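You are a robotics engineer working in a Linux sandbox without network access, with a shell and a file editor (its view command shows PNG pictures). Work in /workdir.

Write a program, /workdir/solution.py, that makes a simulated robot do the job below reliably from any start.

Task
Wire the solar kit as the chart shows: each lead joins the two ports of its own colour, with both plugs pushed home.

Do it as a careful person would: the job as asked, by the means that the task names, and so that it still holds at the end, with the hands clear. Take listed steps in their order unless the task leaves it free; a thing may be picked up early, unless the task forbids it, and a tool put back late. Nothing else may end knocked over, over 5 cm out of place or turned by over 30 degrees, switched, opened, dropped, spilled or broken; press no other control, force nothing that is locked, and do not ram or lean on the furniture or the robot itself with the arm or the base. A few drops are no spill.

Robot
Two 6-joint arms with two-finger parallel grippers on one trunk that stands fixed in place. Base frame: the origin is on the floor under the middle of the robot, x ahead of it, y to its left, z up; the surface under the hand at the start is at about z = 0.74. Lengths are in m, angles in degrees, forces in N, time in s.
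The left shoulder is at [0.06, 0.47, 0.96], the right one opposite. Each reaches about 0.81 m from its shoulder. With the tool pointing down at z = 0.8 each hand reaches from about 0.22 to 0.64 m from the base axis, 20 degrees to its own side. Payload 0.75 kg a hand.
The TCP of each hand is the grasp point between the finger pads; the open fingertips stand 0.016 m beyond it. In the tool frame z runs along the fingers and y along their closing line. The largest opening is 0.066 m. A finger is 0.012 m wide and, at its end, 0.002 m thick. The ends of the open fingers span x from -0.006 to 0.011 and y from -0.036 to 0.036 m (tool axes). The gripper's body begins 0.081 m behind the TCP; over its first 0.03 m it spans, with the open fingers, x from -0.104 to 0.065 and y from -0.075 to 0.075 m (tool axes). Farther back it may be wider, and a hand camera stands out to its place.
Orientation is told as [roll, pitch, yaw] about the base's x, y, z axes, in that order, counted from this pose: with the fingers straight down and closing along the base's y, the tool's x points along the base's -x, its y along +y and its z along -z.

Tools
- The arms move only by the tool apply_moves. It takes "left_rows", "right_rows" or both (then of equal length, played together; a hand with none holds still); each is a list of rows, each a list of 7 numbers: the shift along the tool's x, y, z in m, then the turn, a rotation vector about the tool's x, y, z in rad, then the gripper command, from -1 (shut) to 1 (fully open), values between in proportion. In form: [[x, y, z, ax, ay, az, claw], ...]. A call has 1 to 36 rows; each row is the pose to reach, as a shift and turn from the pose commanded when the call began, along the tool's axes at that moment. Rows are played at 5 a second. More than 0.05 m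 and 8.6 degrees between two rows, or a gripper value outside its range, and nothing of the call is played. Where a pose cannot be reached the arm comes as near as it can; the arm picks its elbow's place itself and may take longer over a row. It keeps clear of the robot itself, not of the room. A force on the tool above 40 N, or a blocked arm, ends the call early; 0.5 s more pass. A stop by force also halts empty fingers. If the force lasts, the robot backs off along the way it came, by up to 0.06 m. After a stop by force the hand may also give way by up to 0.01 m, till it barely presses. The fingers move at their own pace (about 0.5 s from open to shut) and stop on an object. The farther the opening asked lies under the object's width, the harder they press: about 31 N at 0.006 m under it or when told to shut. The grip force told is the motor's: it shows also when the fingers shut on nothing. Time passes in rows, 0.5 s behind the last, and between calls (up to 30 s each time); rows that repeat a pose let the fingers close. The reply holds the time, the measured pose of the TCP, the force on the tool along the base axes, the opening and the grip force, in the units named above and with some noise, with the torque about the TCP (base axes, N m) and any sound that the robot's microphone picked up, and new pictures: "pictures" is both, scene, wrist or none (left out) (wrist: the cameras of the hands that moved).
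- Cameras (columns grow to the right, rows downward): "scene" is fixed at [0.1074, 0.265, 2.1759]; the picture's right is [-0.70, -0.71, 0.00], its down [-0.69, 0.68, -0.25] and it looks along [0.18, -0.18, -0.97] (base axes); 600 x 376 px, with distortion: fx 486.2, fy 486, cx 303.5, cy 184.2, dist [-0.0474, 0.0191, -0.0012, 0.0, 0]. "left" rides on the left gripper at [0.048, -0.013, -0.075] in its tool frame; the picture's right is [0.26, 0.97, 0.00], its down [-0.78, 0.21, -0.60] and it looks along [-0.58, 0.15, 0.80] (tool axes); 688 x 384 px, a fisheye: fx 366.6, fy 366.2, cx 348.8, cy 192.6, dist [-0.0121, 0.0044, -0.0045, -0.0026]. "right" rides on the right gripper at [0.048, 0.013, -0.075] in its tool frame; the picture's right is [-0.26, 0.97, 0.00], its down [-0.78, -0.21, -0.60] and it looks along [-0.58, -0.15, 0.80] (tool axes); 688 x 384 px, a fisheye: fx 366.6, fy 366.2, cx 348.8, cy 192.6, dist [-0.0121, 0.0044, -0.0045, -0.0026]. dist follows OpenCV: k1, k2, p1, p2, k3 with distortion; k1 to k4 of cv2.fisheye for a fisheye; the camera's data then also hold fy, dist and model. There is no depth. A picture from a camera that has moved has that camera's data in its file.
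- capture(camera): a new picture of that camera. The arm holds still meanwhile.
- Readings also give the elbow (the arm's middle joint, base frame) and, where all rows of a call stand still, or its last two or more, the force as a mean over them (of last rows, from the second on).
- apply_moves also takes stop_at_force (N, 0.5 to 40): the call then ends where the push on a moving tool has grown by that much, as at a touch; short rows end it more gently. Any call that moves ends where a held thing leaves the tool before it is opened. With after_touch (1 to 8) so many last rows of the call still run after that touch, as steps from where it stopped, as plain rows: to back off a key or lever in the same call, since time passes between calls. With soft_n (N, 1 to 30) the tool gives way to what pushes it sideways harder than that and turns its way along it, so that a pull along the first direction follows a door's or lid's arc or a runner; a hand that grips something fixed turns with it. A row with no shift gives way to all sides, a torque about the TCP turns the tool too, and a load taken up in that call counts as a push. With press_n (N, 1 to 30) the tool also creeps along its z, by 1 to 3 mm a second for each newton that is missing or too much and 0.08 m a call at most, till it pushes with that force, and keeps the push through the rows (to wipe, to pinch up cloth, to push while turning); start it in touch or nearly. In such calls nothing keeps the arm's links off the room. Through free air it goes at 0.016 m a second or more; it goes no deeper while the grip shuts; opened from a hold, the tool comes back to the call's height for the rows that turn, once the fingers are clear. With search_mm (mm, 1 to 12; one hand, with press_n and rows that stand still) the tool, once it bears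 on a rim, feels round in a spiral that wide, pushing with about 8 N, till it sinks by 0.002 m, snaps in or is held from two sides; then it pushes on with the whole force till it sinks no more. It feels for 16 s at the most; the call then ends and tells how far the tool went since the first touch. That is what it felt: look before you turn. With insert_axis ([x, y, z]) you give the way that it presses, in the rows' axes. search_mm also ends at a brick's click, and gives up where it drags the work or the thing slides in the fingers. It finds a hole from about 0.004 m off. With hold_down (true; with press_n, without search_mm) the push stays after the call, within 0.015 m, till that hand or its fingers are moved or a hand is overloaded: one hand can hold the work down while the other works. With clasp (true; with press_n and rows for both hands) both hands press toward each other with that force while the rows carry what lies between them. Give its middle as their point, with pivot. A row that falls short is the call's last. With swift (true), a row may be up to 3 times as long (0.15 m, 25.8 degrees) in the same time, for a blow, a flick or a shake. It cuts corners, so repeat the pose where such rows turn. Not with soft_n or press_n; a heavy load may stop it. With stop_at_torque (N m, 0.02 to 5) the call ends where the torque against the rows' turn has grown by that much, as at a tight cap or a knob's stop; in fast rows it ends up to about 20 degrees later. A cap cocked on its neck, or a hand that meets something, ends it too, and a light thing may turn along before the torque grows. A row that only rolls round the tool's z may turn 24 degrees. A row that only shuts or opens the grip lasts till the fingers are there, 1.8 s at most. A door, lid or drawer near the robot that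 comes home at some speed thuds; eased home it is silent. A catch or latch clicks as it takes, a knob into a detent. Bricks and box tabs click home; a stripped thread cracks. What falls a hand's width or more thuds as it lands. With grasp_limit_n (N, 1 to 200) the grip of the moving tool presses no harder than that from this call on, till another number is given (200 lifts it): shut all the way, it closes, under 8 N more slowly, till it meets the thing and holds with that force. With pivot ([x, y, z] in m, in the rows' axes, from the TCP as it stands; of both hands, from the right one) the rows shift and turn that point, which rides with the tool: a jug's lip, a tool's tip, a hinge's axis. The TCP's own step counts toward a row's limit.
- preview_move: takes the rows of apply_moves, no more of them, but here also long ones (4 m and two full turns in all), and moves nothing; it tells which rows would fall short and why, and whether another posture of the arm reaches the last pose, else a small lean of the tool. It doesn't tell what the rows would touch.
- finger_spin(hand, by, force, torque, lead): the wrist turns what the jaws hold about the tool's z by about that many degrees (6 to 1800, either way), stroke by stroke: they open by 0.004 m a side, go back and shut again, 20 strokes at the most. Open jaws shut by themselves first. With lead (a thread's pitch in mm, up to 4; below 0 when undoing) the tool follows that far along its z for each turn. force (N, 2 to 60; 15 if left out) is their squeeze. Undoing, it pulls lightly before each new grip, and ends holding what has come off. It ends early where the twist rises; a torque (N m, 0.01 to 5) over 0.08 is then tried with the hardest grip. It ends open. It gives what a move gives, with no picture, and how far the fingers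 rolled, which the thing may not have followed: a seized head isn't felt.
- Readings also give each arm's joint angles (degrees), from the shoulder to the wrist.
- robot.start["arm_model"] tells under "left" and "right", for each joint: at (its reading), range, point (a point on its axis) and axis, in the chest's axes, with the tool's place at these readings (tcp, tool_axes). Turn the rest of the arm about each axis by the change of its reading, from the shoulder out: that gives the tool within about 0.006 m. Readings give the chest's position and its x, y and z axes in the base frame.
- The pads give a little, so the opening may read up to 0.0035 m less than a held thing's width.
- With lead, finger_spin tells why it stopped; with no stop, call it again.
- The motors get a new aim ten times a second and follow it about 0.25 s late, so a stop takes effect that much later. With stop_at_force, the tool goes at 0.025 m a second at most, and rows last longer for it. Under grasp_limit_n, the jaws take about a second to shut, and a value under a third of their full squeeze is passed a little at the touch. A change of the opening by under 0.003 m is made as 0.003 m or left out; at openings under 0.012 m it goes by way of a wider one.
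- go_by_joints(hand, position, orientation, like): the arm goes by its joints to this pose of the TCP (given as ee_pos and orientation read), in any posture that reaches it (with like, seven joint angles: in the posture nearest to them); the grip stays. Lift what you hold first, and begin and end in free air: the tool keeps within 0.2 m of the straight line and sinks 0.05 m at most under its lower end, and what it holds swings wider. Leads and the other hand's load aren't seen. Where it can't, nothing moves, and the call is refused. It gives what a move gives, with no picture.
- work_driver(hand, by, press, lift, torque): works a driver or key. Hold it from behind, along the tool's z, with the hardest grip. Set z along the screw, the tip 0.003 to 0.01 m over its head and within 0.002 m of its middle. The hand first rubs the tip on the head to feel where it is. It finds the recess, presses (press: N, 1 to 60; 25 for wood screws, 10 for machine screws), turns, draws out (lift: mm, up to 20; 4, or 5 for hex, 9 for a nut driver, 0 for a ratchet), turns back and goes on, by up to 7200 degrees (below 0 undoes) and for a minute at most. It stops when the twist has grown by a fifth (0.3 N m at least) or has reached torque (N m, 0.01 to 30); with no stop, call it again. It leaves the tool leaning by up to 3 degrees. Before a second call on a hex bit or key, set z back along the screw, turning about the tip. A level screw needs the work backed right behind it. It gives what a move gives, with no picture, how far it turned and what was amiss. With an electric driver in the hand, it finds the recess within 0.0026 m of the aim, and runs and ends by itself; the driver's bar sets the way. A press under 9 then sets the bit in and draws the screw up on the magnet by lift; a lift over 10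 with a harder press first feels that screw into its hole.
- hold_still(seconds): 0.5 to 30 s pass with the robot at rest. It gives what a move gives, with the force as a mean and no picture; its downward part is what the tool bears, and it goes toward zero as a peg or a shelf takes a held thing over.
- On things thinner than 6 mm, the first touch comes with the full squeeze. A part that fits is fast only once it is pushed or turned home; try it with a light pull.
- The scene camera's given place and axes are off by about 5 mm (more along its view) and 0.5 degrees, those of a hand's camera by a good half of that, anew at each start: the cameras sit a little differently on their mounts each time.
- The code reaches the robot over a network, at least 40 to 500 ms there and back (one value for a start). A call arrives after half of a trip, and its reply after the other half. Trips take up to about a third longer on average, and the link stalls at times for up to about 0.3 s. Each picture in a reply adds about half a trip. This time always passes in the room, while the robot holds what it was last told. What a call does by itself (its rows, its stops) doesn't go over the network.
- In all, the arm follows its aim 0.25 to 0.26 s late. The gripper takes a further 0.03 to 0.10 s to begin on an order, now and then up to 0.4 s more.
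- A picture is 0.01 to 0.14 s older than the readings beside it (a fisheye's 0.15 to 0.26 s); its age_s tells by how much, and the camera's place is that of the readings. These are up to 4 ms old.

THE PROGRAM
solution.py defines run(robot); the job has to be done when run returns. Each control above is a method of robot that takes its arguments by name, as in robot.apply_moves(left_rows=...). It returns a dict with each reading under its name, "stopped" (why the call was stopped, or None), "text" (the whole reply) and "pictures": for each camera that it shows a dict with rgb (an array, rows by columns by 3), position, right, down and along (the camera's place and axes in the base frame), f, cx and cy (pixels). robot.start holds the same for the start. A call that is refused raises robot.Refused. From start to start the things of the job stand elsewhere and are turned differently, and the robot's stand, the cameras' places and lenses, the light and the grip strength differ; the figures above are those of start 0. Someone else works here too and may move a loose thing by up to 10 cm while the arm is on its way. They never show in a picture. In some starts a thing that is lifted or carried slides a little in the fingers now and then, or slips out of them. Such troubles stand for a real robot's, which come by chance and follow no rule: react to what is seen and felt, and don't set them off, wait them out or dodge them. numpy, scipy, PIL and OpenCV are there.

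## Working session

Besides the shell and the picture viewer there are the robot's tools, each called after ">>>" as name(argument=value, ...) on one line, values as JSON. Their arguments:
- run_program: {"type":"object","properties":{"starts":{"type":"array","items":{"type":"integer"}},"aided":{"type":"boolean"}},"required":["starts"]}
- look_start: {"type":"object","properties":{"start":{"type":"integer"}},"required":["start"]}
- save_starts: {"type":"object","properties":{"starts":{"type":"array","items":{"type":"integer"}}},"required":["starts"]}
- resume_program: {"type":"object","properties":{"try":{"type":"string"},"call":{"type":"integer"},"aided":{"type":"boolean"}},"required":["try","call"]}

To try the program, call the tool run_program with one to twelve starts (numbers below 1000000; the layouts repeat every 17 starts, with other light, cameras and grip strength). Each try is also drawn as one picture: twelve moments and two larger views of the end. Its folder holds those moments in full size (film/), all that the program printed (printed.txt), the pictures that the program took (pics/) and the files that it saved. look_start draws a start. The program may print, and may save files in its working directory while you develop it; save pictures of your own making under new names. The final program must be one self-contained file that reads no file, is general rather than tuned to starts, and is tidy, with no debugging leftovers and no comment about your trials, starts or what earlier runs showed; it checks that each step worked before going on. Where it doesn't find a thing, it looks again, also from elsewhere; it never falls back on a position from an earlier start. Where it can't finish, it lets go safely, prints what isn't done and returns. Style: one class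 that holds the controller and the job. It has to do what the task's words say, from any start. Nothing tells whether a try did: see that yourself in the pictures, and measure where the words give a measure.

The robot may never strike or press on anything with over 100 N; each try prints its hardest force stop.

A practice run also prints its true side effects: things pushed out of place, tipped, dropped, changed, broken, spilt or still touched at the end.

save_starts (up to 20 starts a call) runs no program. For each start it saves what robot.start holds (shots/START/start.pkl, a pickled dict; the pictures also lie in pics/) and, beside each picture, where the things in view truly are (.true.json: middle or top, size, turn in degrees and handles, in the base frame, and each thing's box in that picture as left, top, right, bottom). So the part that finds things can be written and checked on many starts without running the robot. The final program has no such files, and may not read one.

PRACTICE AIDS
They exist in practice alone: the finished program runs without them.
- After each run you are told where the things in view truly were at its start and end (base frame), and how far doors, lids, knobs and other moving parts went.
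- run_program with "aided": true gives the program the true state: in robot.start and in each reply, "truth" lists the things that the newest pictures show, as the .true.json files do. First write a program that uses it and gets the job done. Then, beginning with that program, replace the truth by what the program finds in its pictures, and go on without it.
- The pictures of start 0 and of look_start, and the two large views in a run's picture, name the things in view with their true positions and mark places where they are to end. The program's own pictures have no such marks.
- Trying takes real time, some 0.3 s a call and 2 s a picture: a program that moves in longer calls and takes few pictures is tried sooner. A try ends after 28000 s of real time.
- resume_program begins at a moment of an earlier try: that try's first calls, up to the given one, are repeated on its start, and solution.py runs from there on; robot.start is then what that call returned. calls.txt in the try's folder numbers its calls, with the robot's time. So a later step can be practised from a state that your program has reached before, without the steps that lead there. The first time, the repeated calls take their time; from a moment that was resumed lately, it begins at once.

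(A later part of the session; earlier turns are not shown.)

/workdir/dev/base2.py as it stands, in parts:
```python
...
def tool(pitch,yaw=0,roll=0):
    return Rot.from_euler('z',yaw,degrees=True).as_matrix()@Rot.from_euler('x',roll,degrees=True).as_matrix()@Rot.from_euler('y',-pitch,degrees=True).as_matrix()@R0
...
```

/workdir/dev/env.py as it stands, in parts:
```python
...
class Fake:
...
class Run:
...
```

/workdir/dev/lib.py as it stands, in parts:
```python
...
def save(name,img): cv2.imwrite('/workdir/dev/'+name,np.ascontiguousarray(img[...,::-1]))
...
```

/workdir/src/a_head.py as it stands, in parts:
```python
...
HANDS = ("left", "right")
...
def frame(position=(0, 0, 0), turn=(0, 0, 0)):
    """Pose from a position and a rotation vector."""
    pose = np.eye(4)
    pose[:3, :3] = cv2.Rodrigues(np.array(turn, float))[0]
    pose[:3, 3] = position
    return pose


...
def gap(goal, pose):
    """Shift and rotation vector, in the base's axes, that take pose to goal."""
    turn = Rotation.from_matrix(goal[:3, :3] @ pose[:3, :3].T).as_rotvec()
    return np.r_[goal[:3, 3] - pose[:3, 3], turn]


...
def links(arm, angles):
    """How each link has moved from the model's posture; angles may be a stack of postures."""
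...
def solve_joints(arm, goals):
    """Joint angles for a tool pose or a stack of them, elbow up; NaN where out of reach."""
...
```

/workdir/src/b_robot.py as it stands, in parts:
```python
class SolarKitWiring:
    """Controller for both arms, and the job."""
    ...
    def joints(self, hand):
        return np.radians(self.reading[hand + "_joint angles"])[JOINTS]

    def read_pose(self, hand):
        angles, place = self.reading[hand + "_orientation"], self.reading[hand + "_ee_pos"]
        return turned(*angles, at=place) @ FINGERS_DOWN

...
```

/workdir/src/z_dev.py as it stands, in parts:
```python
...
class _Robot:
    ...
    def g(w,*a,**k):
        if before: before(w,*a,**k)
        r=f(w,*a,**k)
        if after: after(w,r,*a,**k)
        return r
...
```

View /workdir/dev/o.png

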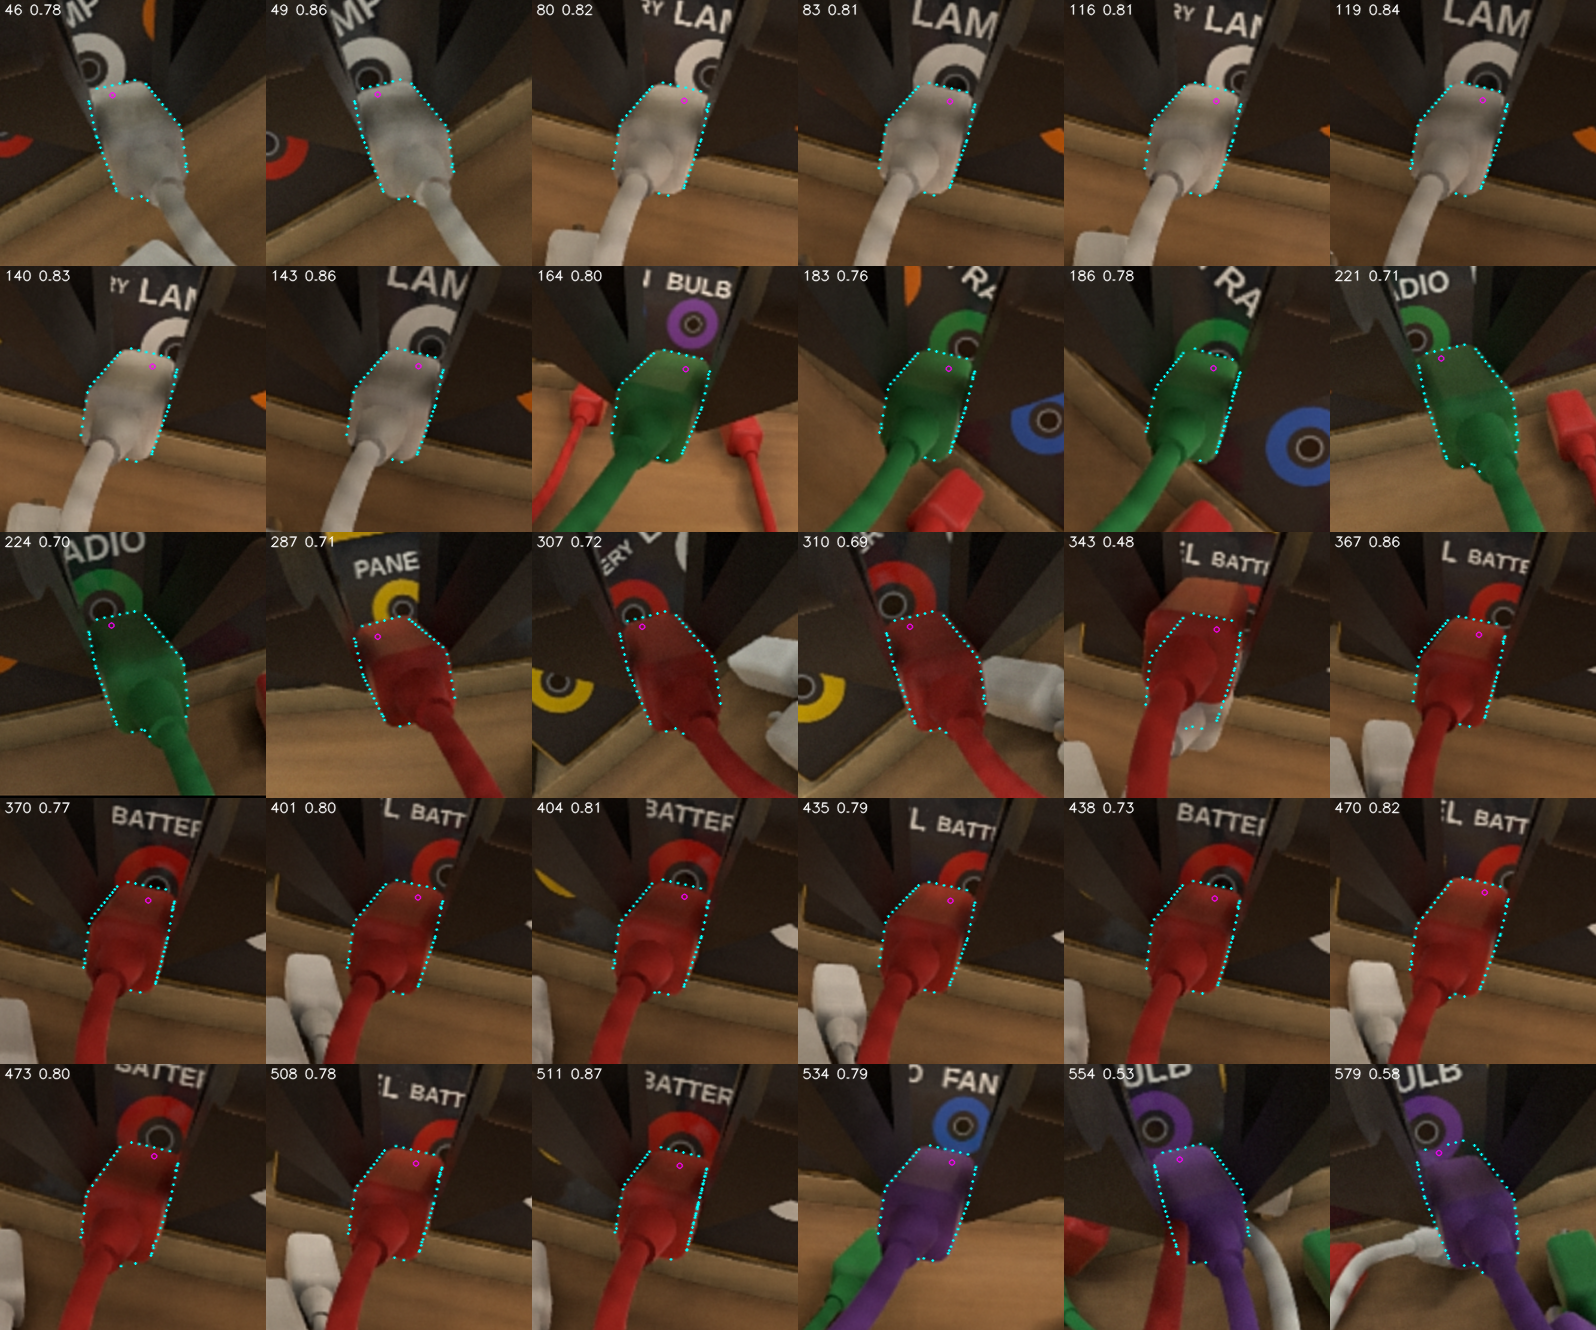

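```bash
cd /workdir/dev && cat >> env.py <<'E'
def states(R,start):
    w=SolarKitWiring(Fake(start)); out=[]
    for n,(name,k,rep) in enumerate(R.log['calls'],1):
        w.reading={**w.reading,**rep}
        if name!='apply_moves': continue
        whole=not rep['stopped'] and 'out of reach' not in rep['text']
        for hand in HANDS:
            rows=k.get(hand+'_rows')
            if not rows: continue
            w.aim[hand]=w.aim[hand]@frame(rows[-1][:3],rows[-1][3:6]) if whole else w.read_pose(hand)
            arm=w.arm[hand]; q=w.joints(hand); chain=np.array(links(arm,q)); tool=w.read_pose(hand)
            axes=np.einsum('nij,nj->ni',chain[:,:3,:3],arm.axes); pts=np.einsum('nij,nj->ni',chain[:,:3,:3],arm.points)+chain[:,:3,3]
            J=np.vstack([np.cross(axes,tool[:3,3]-pts).T,axes.T]); W=np.r_[rep[hand+'_force'],rep[hand+'_moment']]
            out.append(Record(n=n,hand=hand,whole=whole,q=q,J=J,W=W,tau=-J.T@W,dq=np.linalg.solve(J,gap(w.aim[hand],tool)),aim=w.aim[hand],tool=tool,rows=len(rows),text=rep['text']))
    return out
E
cat > t.py <<'E'
exec(open('env.py').read())
R=Run('007'); S=[s for s in states(R,3) if s.whole and s.q[4]>0.25]
img=np.full((800,1500,3),255,np.uint8)
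for j in range(6):
    ox,oy=250+500*(j%3),200+400*(j//3)
    X=np.array([s.dq[j] for s in S]); Y=np.array([s.tau[j] for s in S]); sx=230/np.abs(X).max(); sy=190/np.abs(Y).max()
    cv2.line(img,(ox-240,oy),(ox+240,oy),(200,200,200)); cv2.line(img,(ox,oy-190),(ox,oy+190),(200,200,200))
    for s in S: cv2.circle(img,(int(ox+s.dq[j]*sx),int(oy-s.tau[j]*sy)),2,(255,0,0) if s.hand=='left' else (0,0,255),-1)
    for hand in HANDS:
        m=np.array([s.hand==hand for s in S]); c=np.polyfit(X[m],Y[m],1); print(j+1,hand,'k %.1f off %.2f rms %.3f'%(*c,np.std(Y[m]-np.polyval(c,X[m]))),'|tau| pct',np.percentile(np.abs(Y[m]),[25,50,75]),'max dq %.1f'%np.degrees(np.abs(X).max()))
save('o.png',img)
np.set_printoptions(precision=2)
for s in states(R,3):
    if 81<=s.n<=88 or 222<=s.n<=229: print(s.n,np.degrees(s.q),np.degrees(s.dq),s.tau,s.W)
E
python t.py
```

```text
1 left k 34.3 off 0.42 rms 0.988 |tau| pct [0.17 0.58 1.33] max dq 3.0
1 right k -0.6 off 0.23 rms 0.911 |tau| pct [0.1  0.28 1.04] max dq 3.0
2 left k 40.7 off -0.25 rms 1.315 |tau| pct [0.21 0.57 1.38] max dq 3.8
2 right k -4.6 off -0.45 rms 1.084 |tau| pct [0.18 0.51 1.36] max dq 3.8
3 left k 163.2 off 0.25 rms 2.375 |tau| pct [2.29 2.94 3.41] max dq 3.6
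3 right k 136.9 off -1.03 rms 3.077 |tau| pct [2.99 3.53 4.39] max dq 3.6
4 left k 2.4 off -0.22 rms 0.357 |tau| pct [0.1  0.24 0.42] max dq 2.4
4 right k -1.6 off -0.18 rms 0.232 |tau| pct [0.07 0.14 0.27] max dq 2.4
5 left k 39.6 off -1.20 rms 2.134 |tau| pct [1.71 2.17 2.89] max dq 1.8
5 right k 63.2 off -0.84 rms 2.502 |tau| pct [1.95 2.43 2.91] max dq 1.8
6 left k 0.5 off -0.00 rms 0.065 |tau| pct [0.02 0.05 0.07] max dq 2.9
6 right k -0.8 off 0.01 rms 0.059 |tau| pct [0.02 0.05 0.07] max dq 2.9
81 [ 55.7  50.5  71.7 -50.9  46.1  89.6] [-0.    0.23 -0.12 -0.39 -0.39  0.34] [ 0.85  0.03 -2.91 -0.35 -2.4   0.09] [-8.3   9.9   4.    0.33 -0.13  0.17]
82 [ 54.4  51.9  68.9 -50.   46.1  87.6] [-0.09  0.39 -0.54  0.13  0.02 -0.37] [ 1.39  0.2  -2.87 -0.29 -2.27  0.08] [-8.3  11.5   4.1  -0.03 -0.11 -0.13]
84 [ 53.8  53.   66.8 -49.4  46.2  86.2] [-0.19  0.    0.27 -0.64 -0.46  0.48] [ 1.36 -0.43 -3.29 -0.38 -2.55  0.08] [-8.9  11.4   3.4   0.18 -0.08  0.05]
85 [ 53.2  53.3  66.3 -49.2  45.9  85.6] [-0.29  0.11  0.05 -0.83 -0.59  0.56] [ 0.84  0.04 -3.33 -0.45 -2.73  0.05] [-10.9   11.8    4.6    0.22  -0.1    0.12]
86 [ 53.2  54.1  64.6 -47.9  46.8  84.6] [-0.88  0.15  0.03 -1.34 -1.35  0.02] [ 0.57  2.06 -5.56 -0.98 -4.96 -0.07] [-23.9   23.8   12.1   -0.13  -0.18  -0.04]
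87 [ 53.3  54.4  63.8 -47.2  47.7  84.2] [-0.  0.  0.  0. -0. -0.] [-0.78  1.35  0.28  0.01 -0.06 -0.02] [-2.9   1.3   2.6  -0.18 -0.13 -0.13]
88 [ 53.4  54.3  64.5 -48.5  47.   85.2] [-1.02 -0.08  0.08 -0.66 -1.42 -0.58] [-3.01  4.17  0.96 -0.33 -0.8  -0.27] [-9.1   0.7   8.8   0.23  0.07  0.56]
222 [ 56.4  50.6  70.3 -47.9  43.2  84. ] [ 0.03  0.27  0.13  0.69 -0.32 -0.25] [ 1.28 -0.12 -3.5  -0.39 -2.39  0.11] [ -9.1  -13.3    3.9    0.12  -0.1    0.23]
223 [ 55.2  51.7  68.3 -47.5  43.3  82.7] [ 0.08  0.35 -0.14  0.95  0.   -0.63] [ 1.51 -0.14 -3.45 -0.37 -2.4   0.07] [ -9.2  -13.5    3.8    0.18  -0.11   0.24]
225 [ 54.8  53.1  65.7 -47.2  44.4  81.3] [-0.02  0.44 -0.32  0.95  0.1  -0.68] [ 1.89 -0.22 -3.77 -0.41 -2.73  0.05] [-10.2  -15.2    4.1    0.23  -0.12   0.25]
226 [ 54.1  54.   63.8 -46.4  44.7  79.7] [ 0.    0.53 -0.34  0.71  0.16 -0.56] [ 1.19 -0.18 -3.47 -0.43 -2.49  0.07] [-10.5  -13.6    3.9    0.17  -0.1    0.23]
227 [ 53.9  55.1  61.8 -45.8  45.8  78.6] [-0.39  0.27 -0.05  0.8  -0.65 -0.73] [ 0.99 -0.74 -4.46 -0.66 -3.08  0.05] [-13.7  -16.2    4.     0.19  -0.14   0.23]
228 [ 53.8  55.7  60.4 -44.7  47.   77.5] [-0.81  0.34 -0.02  0.24 -1.62 -0.68] [ 0.61  1.   -5.57 -0.83 -4.94  0.08] [-21.9  -22.8   10.    -0.17  -0.04  -0.06]
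229 [ 53.8  56.   59.7 -44.1  47.6  76.8] [ 0. -0.  0.  0.  0. -0.] [ 0.81 -0.33 -1.39 -0.25 -0.92 -0.08] [-3.7  -5.7   0.9   0.27 -0.02  0.12]
```

View /workdir/dev/o.png

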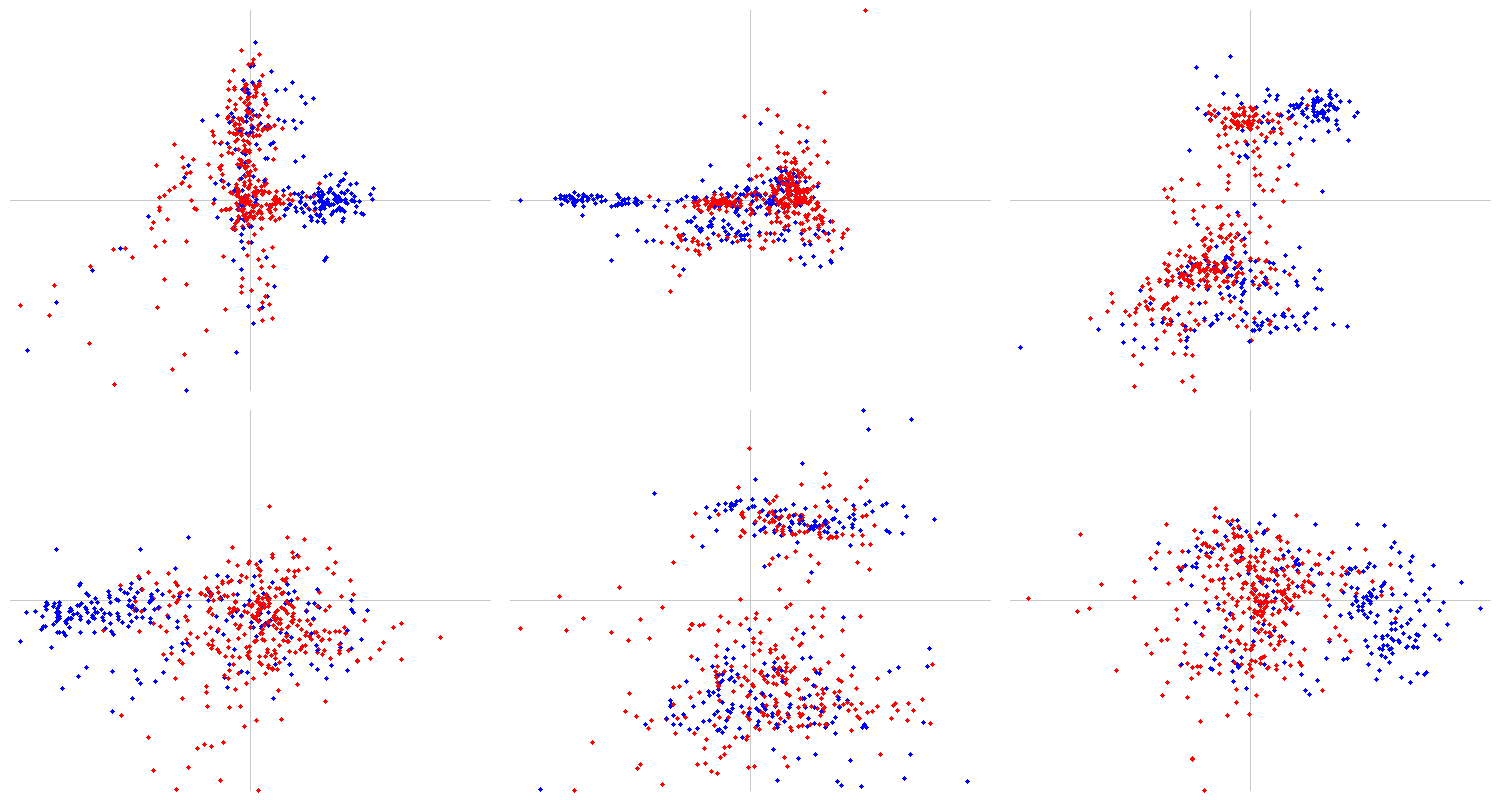

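```bash
cd /workdir/dev && cat > t.py <<'E'
exec(open('env.py').read())
R=Run('007'); S={(s.n,s.hand):s for s in states(R,3)}
w=SolarKitWiring(Fake(3)); aim=dict(w.aim)
def show(lo,hi,hand):
    for n,(name,k,rep) in enumerate(R.log['calls'],1):
        w.reading={**w.reading,**rep}
        if (n,hand) in S: aim[hand]=S[n,hand].aim
        if lo<=n<=hi:
            tool=w.read_pose(hand); g=gap(aim[hand],tool); qa=np.degrees(solve_joints(w.arm[hand],aim[hand])); qt=np.degrees(solve_joints(w.arm[hand],tool))
            print(n,name[:4],len(k.get(hand+'_rows',[])),'t%.1f'%w.reading['t'],'aim',aim[hand][:3,3]*1000,'err',g[:3]*1000,np.degrees(g[3:]),'q',qt,'dq',qa-qt,'F',w.reading[hand+'_force'])
np.set_printoptions(precision=2,linewidth=260,formatter={'float_kind':lambda x:'%6.2f'%x})
show(133,150,'left'); print(); show(45,60,'right')
print(R.log['calls'][86][2]['text'])
print([ (s.n,round(float(np.degrees(s.dq[1])),1)) for s in S.values() if s.hand=='right'][::6])
E
python t.py
```

```text
133 appl 15 t250.7 aim [477.32  37.94 796.41] err [ -1.28  -1.16  -5.79] [  0.26   0.17  -0.13] q [ 58.09  54.84  61.48 -47.63  59.79  93.63] dq [  0.17   0.79  -0.42  -0.02  -0.02   0.08] F [-7.4, 12.1, 4.7]
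134 capt 0 t250.7 aim [477.32  37.94 796.41] err [ -1.28  -1.16  -5.79] [  0.26   0.17  -0.13] q [ 58.09  54.84  61.48 -47.63  59.79  93.63] dq [  0.17   0.79  -0.42  -0.02  -0.02   0.08] F [-7.4, 12.1, 4.7]
135 appl 4 t253.2 aim [489.46  40.21 775.01] err [  0.26   0.51  -5.19] [  0.13   0.18   0.28] q [ 56.94  57.63  60.34 -48.37  56.82  93.53] dq [ -0.05   0.76  -0.53   0.10   0.11   0.15] F [-7.7, 11.8, 4.1]
136 appl 3 t254.6 aim [501.56  43.82 763.70] err [ -0.44   0.32  -4.70] [  0.22   0.17   0.30] q [ 55.60  59.97  57.95 -48.30  56.05  92.91] dq [  0.04   0.73  -0.57   0.10   0.29   0.13] F [-9.3, 11.8, 5.8]
137 appl 3 t256.1 aim [508.62  45.09 755.18] err [ -0.58   1.09  -4.52] [  0.20   0.25   0.25] q [ 55.00  61.97  55.69 -48.33  55.94  92.31] dq [ -0.02   0.54  -0.25   0.12   0.14   0.11] F [-9.7, 13.1, 4.8]
138 appl 3 t257.7 aim [508.62  45.09 755.18] err [ -0.68   1.29  -4.32] [  0.28   0.26   0.21] q [ 55.00  62.02  55.62 -48.32  55.91  92.37] dq [ -0.02   0.49  -0.18   0.11   0.16   0.05] F [-4.3, 4.1, 4.1]
139 appl 12 t261.0 aim [473.21  45.39 794.60] err [ -1.49  -2.41  -5.70] [ -0.06   0.60  -0.08] q [ 56.92  48.56  74.93 -53.30  46.96  93.04] dq [  0.12   0.81  -0.68   0.73  -0.12  -0.38] F [-7.5, 9.9, 3.7]
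140 capt 0 t261.0 aim [473.21  45.39 794.60] err [ -1.49  -2.41  -5.70] [ -0.06   0.60  -0.08] q [ 56.92  48.56  74.93 -53.30  46.96  93.04] dq [  0.12   0.81  -0.68   0.73  -0.12  -0.38] F [-7.5, 9.9, 3.7]
141 appl 3 t263.4 aim [487.00  42.26 788.91] err [  0.10   0.76  -5.39] [  0.12   0.46   0.22] q [ 55.68  50.87  70.84 -50.27  46.24  89.12] dq [ -0.12   0.65  -0.36   0.41  -0.02  -0.14] F [-8.3, 10.8, 4.1]
142 appl 3 t264.8 aim [500.36  45.40 788.89] err [ -0.04  -1.00  -3.81] [  0.27   0.33   0.40] q [ 54.16  51.79  69.25 -49.62  45.75  87.23] dq [  0.09   0.85  -1.07   0.58   0.68  -0.34] F [-8.6, 10.4, 4.2]
143 capt 0 t264.8 aim [500.36  45.40 788.89] err [ -0.04  -1.00  -3.81] [  0.27   0.33   0.40] q [ 54.16  51.79  69.25 -49.62  45.75  87.23] dq [  0.09   0.85  -1.07   0.58   0.68  -0.34] F [-8.6, 10.4, 4.2]
144 appl 4 t267.4 aim [508.50  43.85 790.31] err [  0.90   1.85  -4.19] [  0.29   0.55   0.54] q [ 53.79  52.96  66.50 -48.56  46.30  85.65] dq [ -0.20   0.64  -0.67   0.71   0.51  -0.45] F [-8.4, 12.5, 3.2]
145 appl 4 t269.0 aim [516.33  46.66 789.76] err [  2.33   1.16  -3.54] [  0.18   0.23   0.63] q [ 52.91  53.41  65.55 -47.33  46.26  83.78] dq [ -0.21   0.83  -1.04   0.40   0.58  -0.19] F [-10.5, 12.6, 5.5]
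146 appl 3 t270.4 aim [523.17  46.65 789.62] err [  8.37   2.95  -3.48] [  0.18  -0.21   0.31] q [ 52.88  53.97  64.19 -46.13  47.03  82.74] dq [ -0.77   1.15  -1.50  -0.04   0.05  -0.62] F [-21.9, 20.7, 9.1]
147 appl 3 t271.9 aim [514.90  43.10 793.00] err [  0.00   0.00   0.00] [  0.00   0.00   0.00] q [ 52.95  54.45  63.09 -45.42  48.11  82.29] dq [  0.00   0.00   0.00   0.00   0.00   0.00] F [-5.1, 5.5, 2.0]
148 appl 2 t273.2 aim [523.17  46.65 789.62] err [  8.17   3.85  -3.28] [  0.11  -0.51  -0.35] q [ 52.95  54.48  63.05 -45.39  48.04  82.41] dq [ -0.84   0.63  -0.35  -0.78  -0.96  -0.29] F [-14.3, 10.9, 8.9]
149 appl 3 t276.1 aim [523.17  46.65 789.62] err [  8.37   3.65  -3.38] [  0.12  -0.61  -0.45] q [ 52.94  54.46  63.02 -45.24  48.14  82.36] dq [ -0.83   0.66  -0.32  -0.93  -1.06  -0.24] F [-3.7, 4.9, -0.1]
150 appl 5 t277.9 aim [483.73  44.64 827.21] err [  0.13  -2.36  11.41] [ -0.73  -0.25   0.36] q [ 55.43  48.31  70.22 -45.31  49.99  84.34] dq [  0.12  -0.99  -0.40   0.59   0.69  -0.30] F [4.5, -6.3, -6.4]

45 appl 15 t88.7 aim [454.30  41.75 794.71] err [ -1.30   3.25  -2.19] [  0.05   0.03   0.47] q [ 59.66  51.39  72.11 -59.04  29.56 110.29] dq [  0.19   0.51  -0.57   0.17  -0.21  -0.32] F [-7.4, -12.3, 5.2]
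46 capt 0 t88.7 aim [454.30  41.75 794.71] err [ -1.30   3.25  -2.19] [  0.05   0.03   0.47] q [ 59.66  51.39  72.11 -59.04  29.56 110.29] dq [  0.19   0.51  -0.57   0.17  -0.21  -0.32] F [-7.4, -12.3, 5.2]
47 appl 3 t91.0 aim [468.84  43.74 794.98] err [  0.34   1.44  -1.72] [  0.14  -0.09   0.18] q [ 58.15  53.02  67.92 -51.42  29.35 101.56] dq [  0.01   0.38  -0.33  -0.24  -0.25   0.18] F [-8.2, -13.4, 5.0]
48 appl 3 t92.4 aim [482.68  41.82 795.75] err [  0.78   1.62  -1.85] [  0.08  -0.03  -0.05] q [ 56.89  53.96  65.99 -50.25  29.10  99.35] dq [  0.03   0.56  -0.72   0.10   0.10  -0.04] F [-9.0, -14.3, 5.1]
49 capt 0 t92.4 aim [482.68  41.82 795.75] err [  0.78   1.62  -1.85] [  0.08  -0.03  -0.05] q [ 56.89  53.96  65.99 -50.25  29.10  99.35] dq [  0.03   0.56  -0.72   0.10   0.10  -0.04] F [-9.0, -14.3, 5.1]
50 appl 4 t94.9 aim [491.77  41.77 796.05] err [  1.17  -0.63  -1.25] [  0.06   0.05  -0.07] q [ 56.22  55.42  62.86 -47.07  29.93  96.07] dq [ -0.14   0.17  -0.09   0.01  -0.14   0.02] F [-9.3, -15.0, 4.2]
51 appl 4 t96.7 aim [499.42  39.47 796.81] err [  2.62  -1.83  -1.89] [  0.04   0.02  -0.23] q [ 55.60  55.78  61.82 -45.78  29.94  94.19] dq [ -0.29   0.26  -0.13  -0.10  -0.16   0.12] F [-10.6, -15.3, 4.6]
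52 appl 3 t98.1 aim [506.64  39.43 796.95] err [  8.44  -4.77  -0.35] [  0.27  -0.42  -0.43] q [ 55.57  56.69  60.01 -43.86  30.69  92.04] dq [ -0.86   0.24  -0.16  -0.65  -0.60   0.33] F [-14.6, -18.1, 6.9]
53 appl 3 t99.5 aim [511.80  39.40 797.05] err [ 13.50  -9.30   1.45] [  0.17  -0.55  -1.22] q [ 55.63  57.49  58.71 -42.69  30.55  90.44] dq [ -1.34   0.10  -0.22  -0.82  -0.21   0.53] F [-15.2, -17.7, 5.8]
54 appl 3 t101.0 aim [515.93  39.37 797.13] err [ 17.33 -11.63   2.13] [  0.20  -0.81  -1.38] q [ 55.66  58.03  57.63 -41.61  30.96  89.30] dq [ -1.70   0.12  -0.27  -1.10  -0.39   0.54] F [-17.2, -18.9, 5.2]
55 appl 3 t102.4 aim [520.05  39.33 797.20] err [ 21.35 -13.87   2.80] [  0.20  -0.85  -1.81] q [ 55.70  58.42  56.95 -41.03  30.96  88.44] dq [ -2.07   0.29  -0.75  -0.86  -0.14   0.26] F [-17.5, -18.4, 5.5]
56 appl 3 t103.9 aim [524.19  39.29 797.28] err [ 25.29 -18.01   4.28] [  0.17  -0.99  -2.03] q [ 55.85  59.37  55.26 -40.03  31.50  87.34] dq [ -2.54  -0.07  -0.27  -1.05  -0.40   0.22] F [-20.0, -20.2, 5.8]
57 appl 3 t105.3 aim [528.32  39.25 797.36] err [ 29.22 -20.95   4.86] [  0.05  -1.21  -2.22] q [ 55.91  59.98  54.06 -39.04  31.84  86.36] dq [ -2.93  -0.06  -0.32  -1.21  -0.44   0.06] F [-21.8, -20.5, 6.6]
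58 appl 5 t107.1 aim [506.64  39.43 796.95] err [  8.14  -4.47  18.05] [  1.13  -0.93  -0.40] q [ 55.55  59.13  58.49 -43.86  30.77  91.97] dq [ -0.84  -2.20   1.37  -0.65  -0.69   0.40] F [10.6, 20.7, -10.3]
59 appl 3 t109.2 aim [506.64  39.43 796.95] err [  1.24   2.43  16.75] [  1.02  -0.71   0.28] q [ 54.73  58.73  59.18 -44.56  30.36  92.59] dq [ -0.02  -1.80   0.68   0.06  -0.28  -0.22] F [9.8, 15.9, -7.0]
60 appl 4 t110.8 aim [474.50  24.53 815.50] err [ -0.70   3.23  15.00] [  0.94  -0.58   0.10] q [ 56.40  50.65  70.85 -48.27  29.74  98.06] dq [  0.23  -1.55   0.30   0.18   0.16  -0.09] F [10.0, 16.7, -7.6]
t: 163.4
left_ee_pos: [0.5142, 0.0426, 0.7926]
left_orientation: [0.9, -40.5, 2.1]
left_force: [-2.9, 1.3, 2.6]
left_moment: [-0.18, -0.13, -0.13]
left_opening: 0.0129
left_gripper_force: 33.5
left_joint angles: [53.3, 54.4, 0.0, 63.8, -47.2, 47.7, 84.2]
left_elbow: [0.2271, 0.2469, 1.0859]
right_ee_pos: [0.3752, -0.927, 0.8968]
right_orientation: [-0.2, -0.5, 2.3]
right_force: [1.6, -2.5, 0.8]
right_moment: [0.02, 0.12, -0.01]
right_opening: 0.0658
right_gripper_force: 0.1
right_joint angles: [-55.5, 45.4, 0.0, 50.7, 0.3, 83.5, -57.9]
right_elbow: [0.205, -0.6812, 1.1281]
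left joints allow a turn about the tool's z of: [260.0, -90.0]
chest position: [-0.0002, 0.0001, 0.9599]
chest axes: [[1.0, 0.0, 0.0002], [0.0, 1.0, -0.0001], [-0.0002, 0.0001, 1.0]]
stops so far: 1, the hardest at 40 N
stopped in row 3 (left hand): the force on the tool passed its limit at 40 N (the readings are from after the stop); the commanded pose is now the measured one
[(1, -0.3), (19, -1.0), (41, 0.5), (48, 0.6), (55, 0.2), (63, -0.4), (171, 0.6), (214, 0.4), (222, 0.3), (229, -0.0), (244, -0.3), (257, -0.8), (269, -0.9), (281, 1.0), (289, 0.8), (301, 0.9), (309, 0.8), (316, -0.0), (332, -0.9), (390, -1.9), (459, -2.2), (541, -0.4), (552, -0.1), (566, -2.2), (576, -0.0), (584, -2.2), (600, -3.0), (622, 0.0), (639, -1.9), (656, -2.7), (673, -0.9), (690, -3.1), (712, 0.2), (729, -2.1), (746, -2.7), (763, -0.2), (780, -2.8), (802, -0.1), (841, -2.2)]
```

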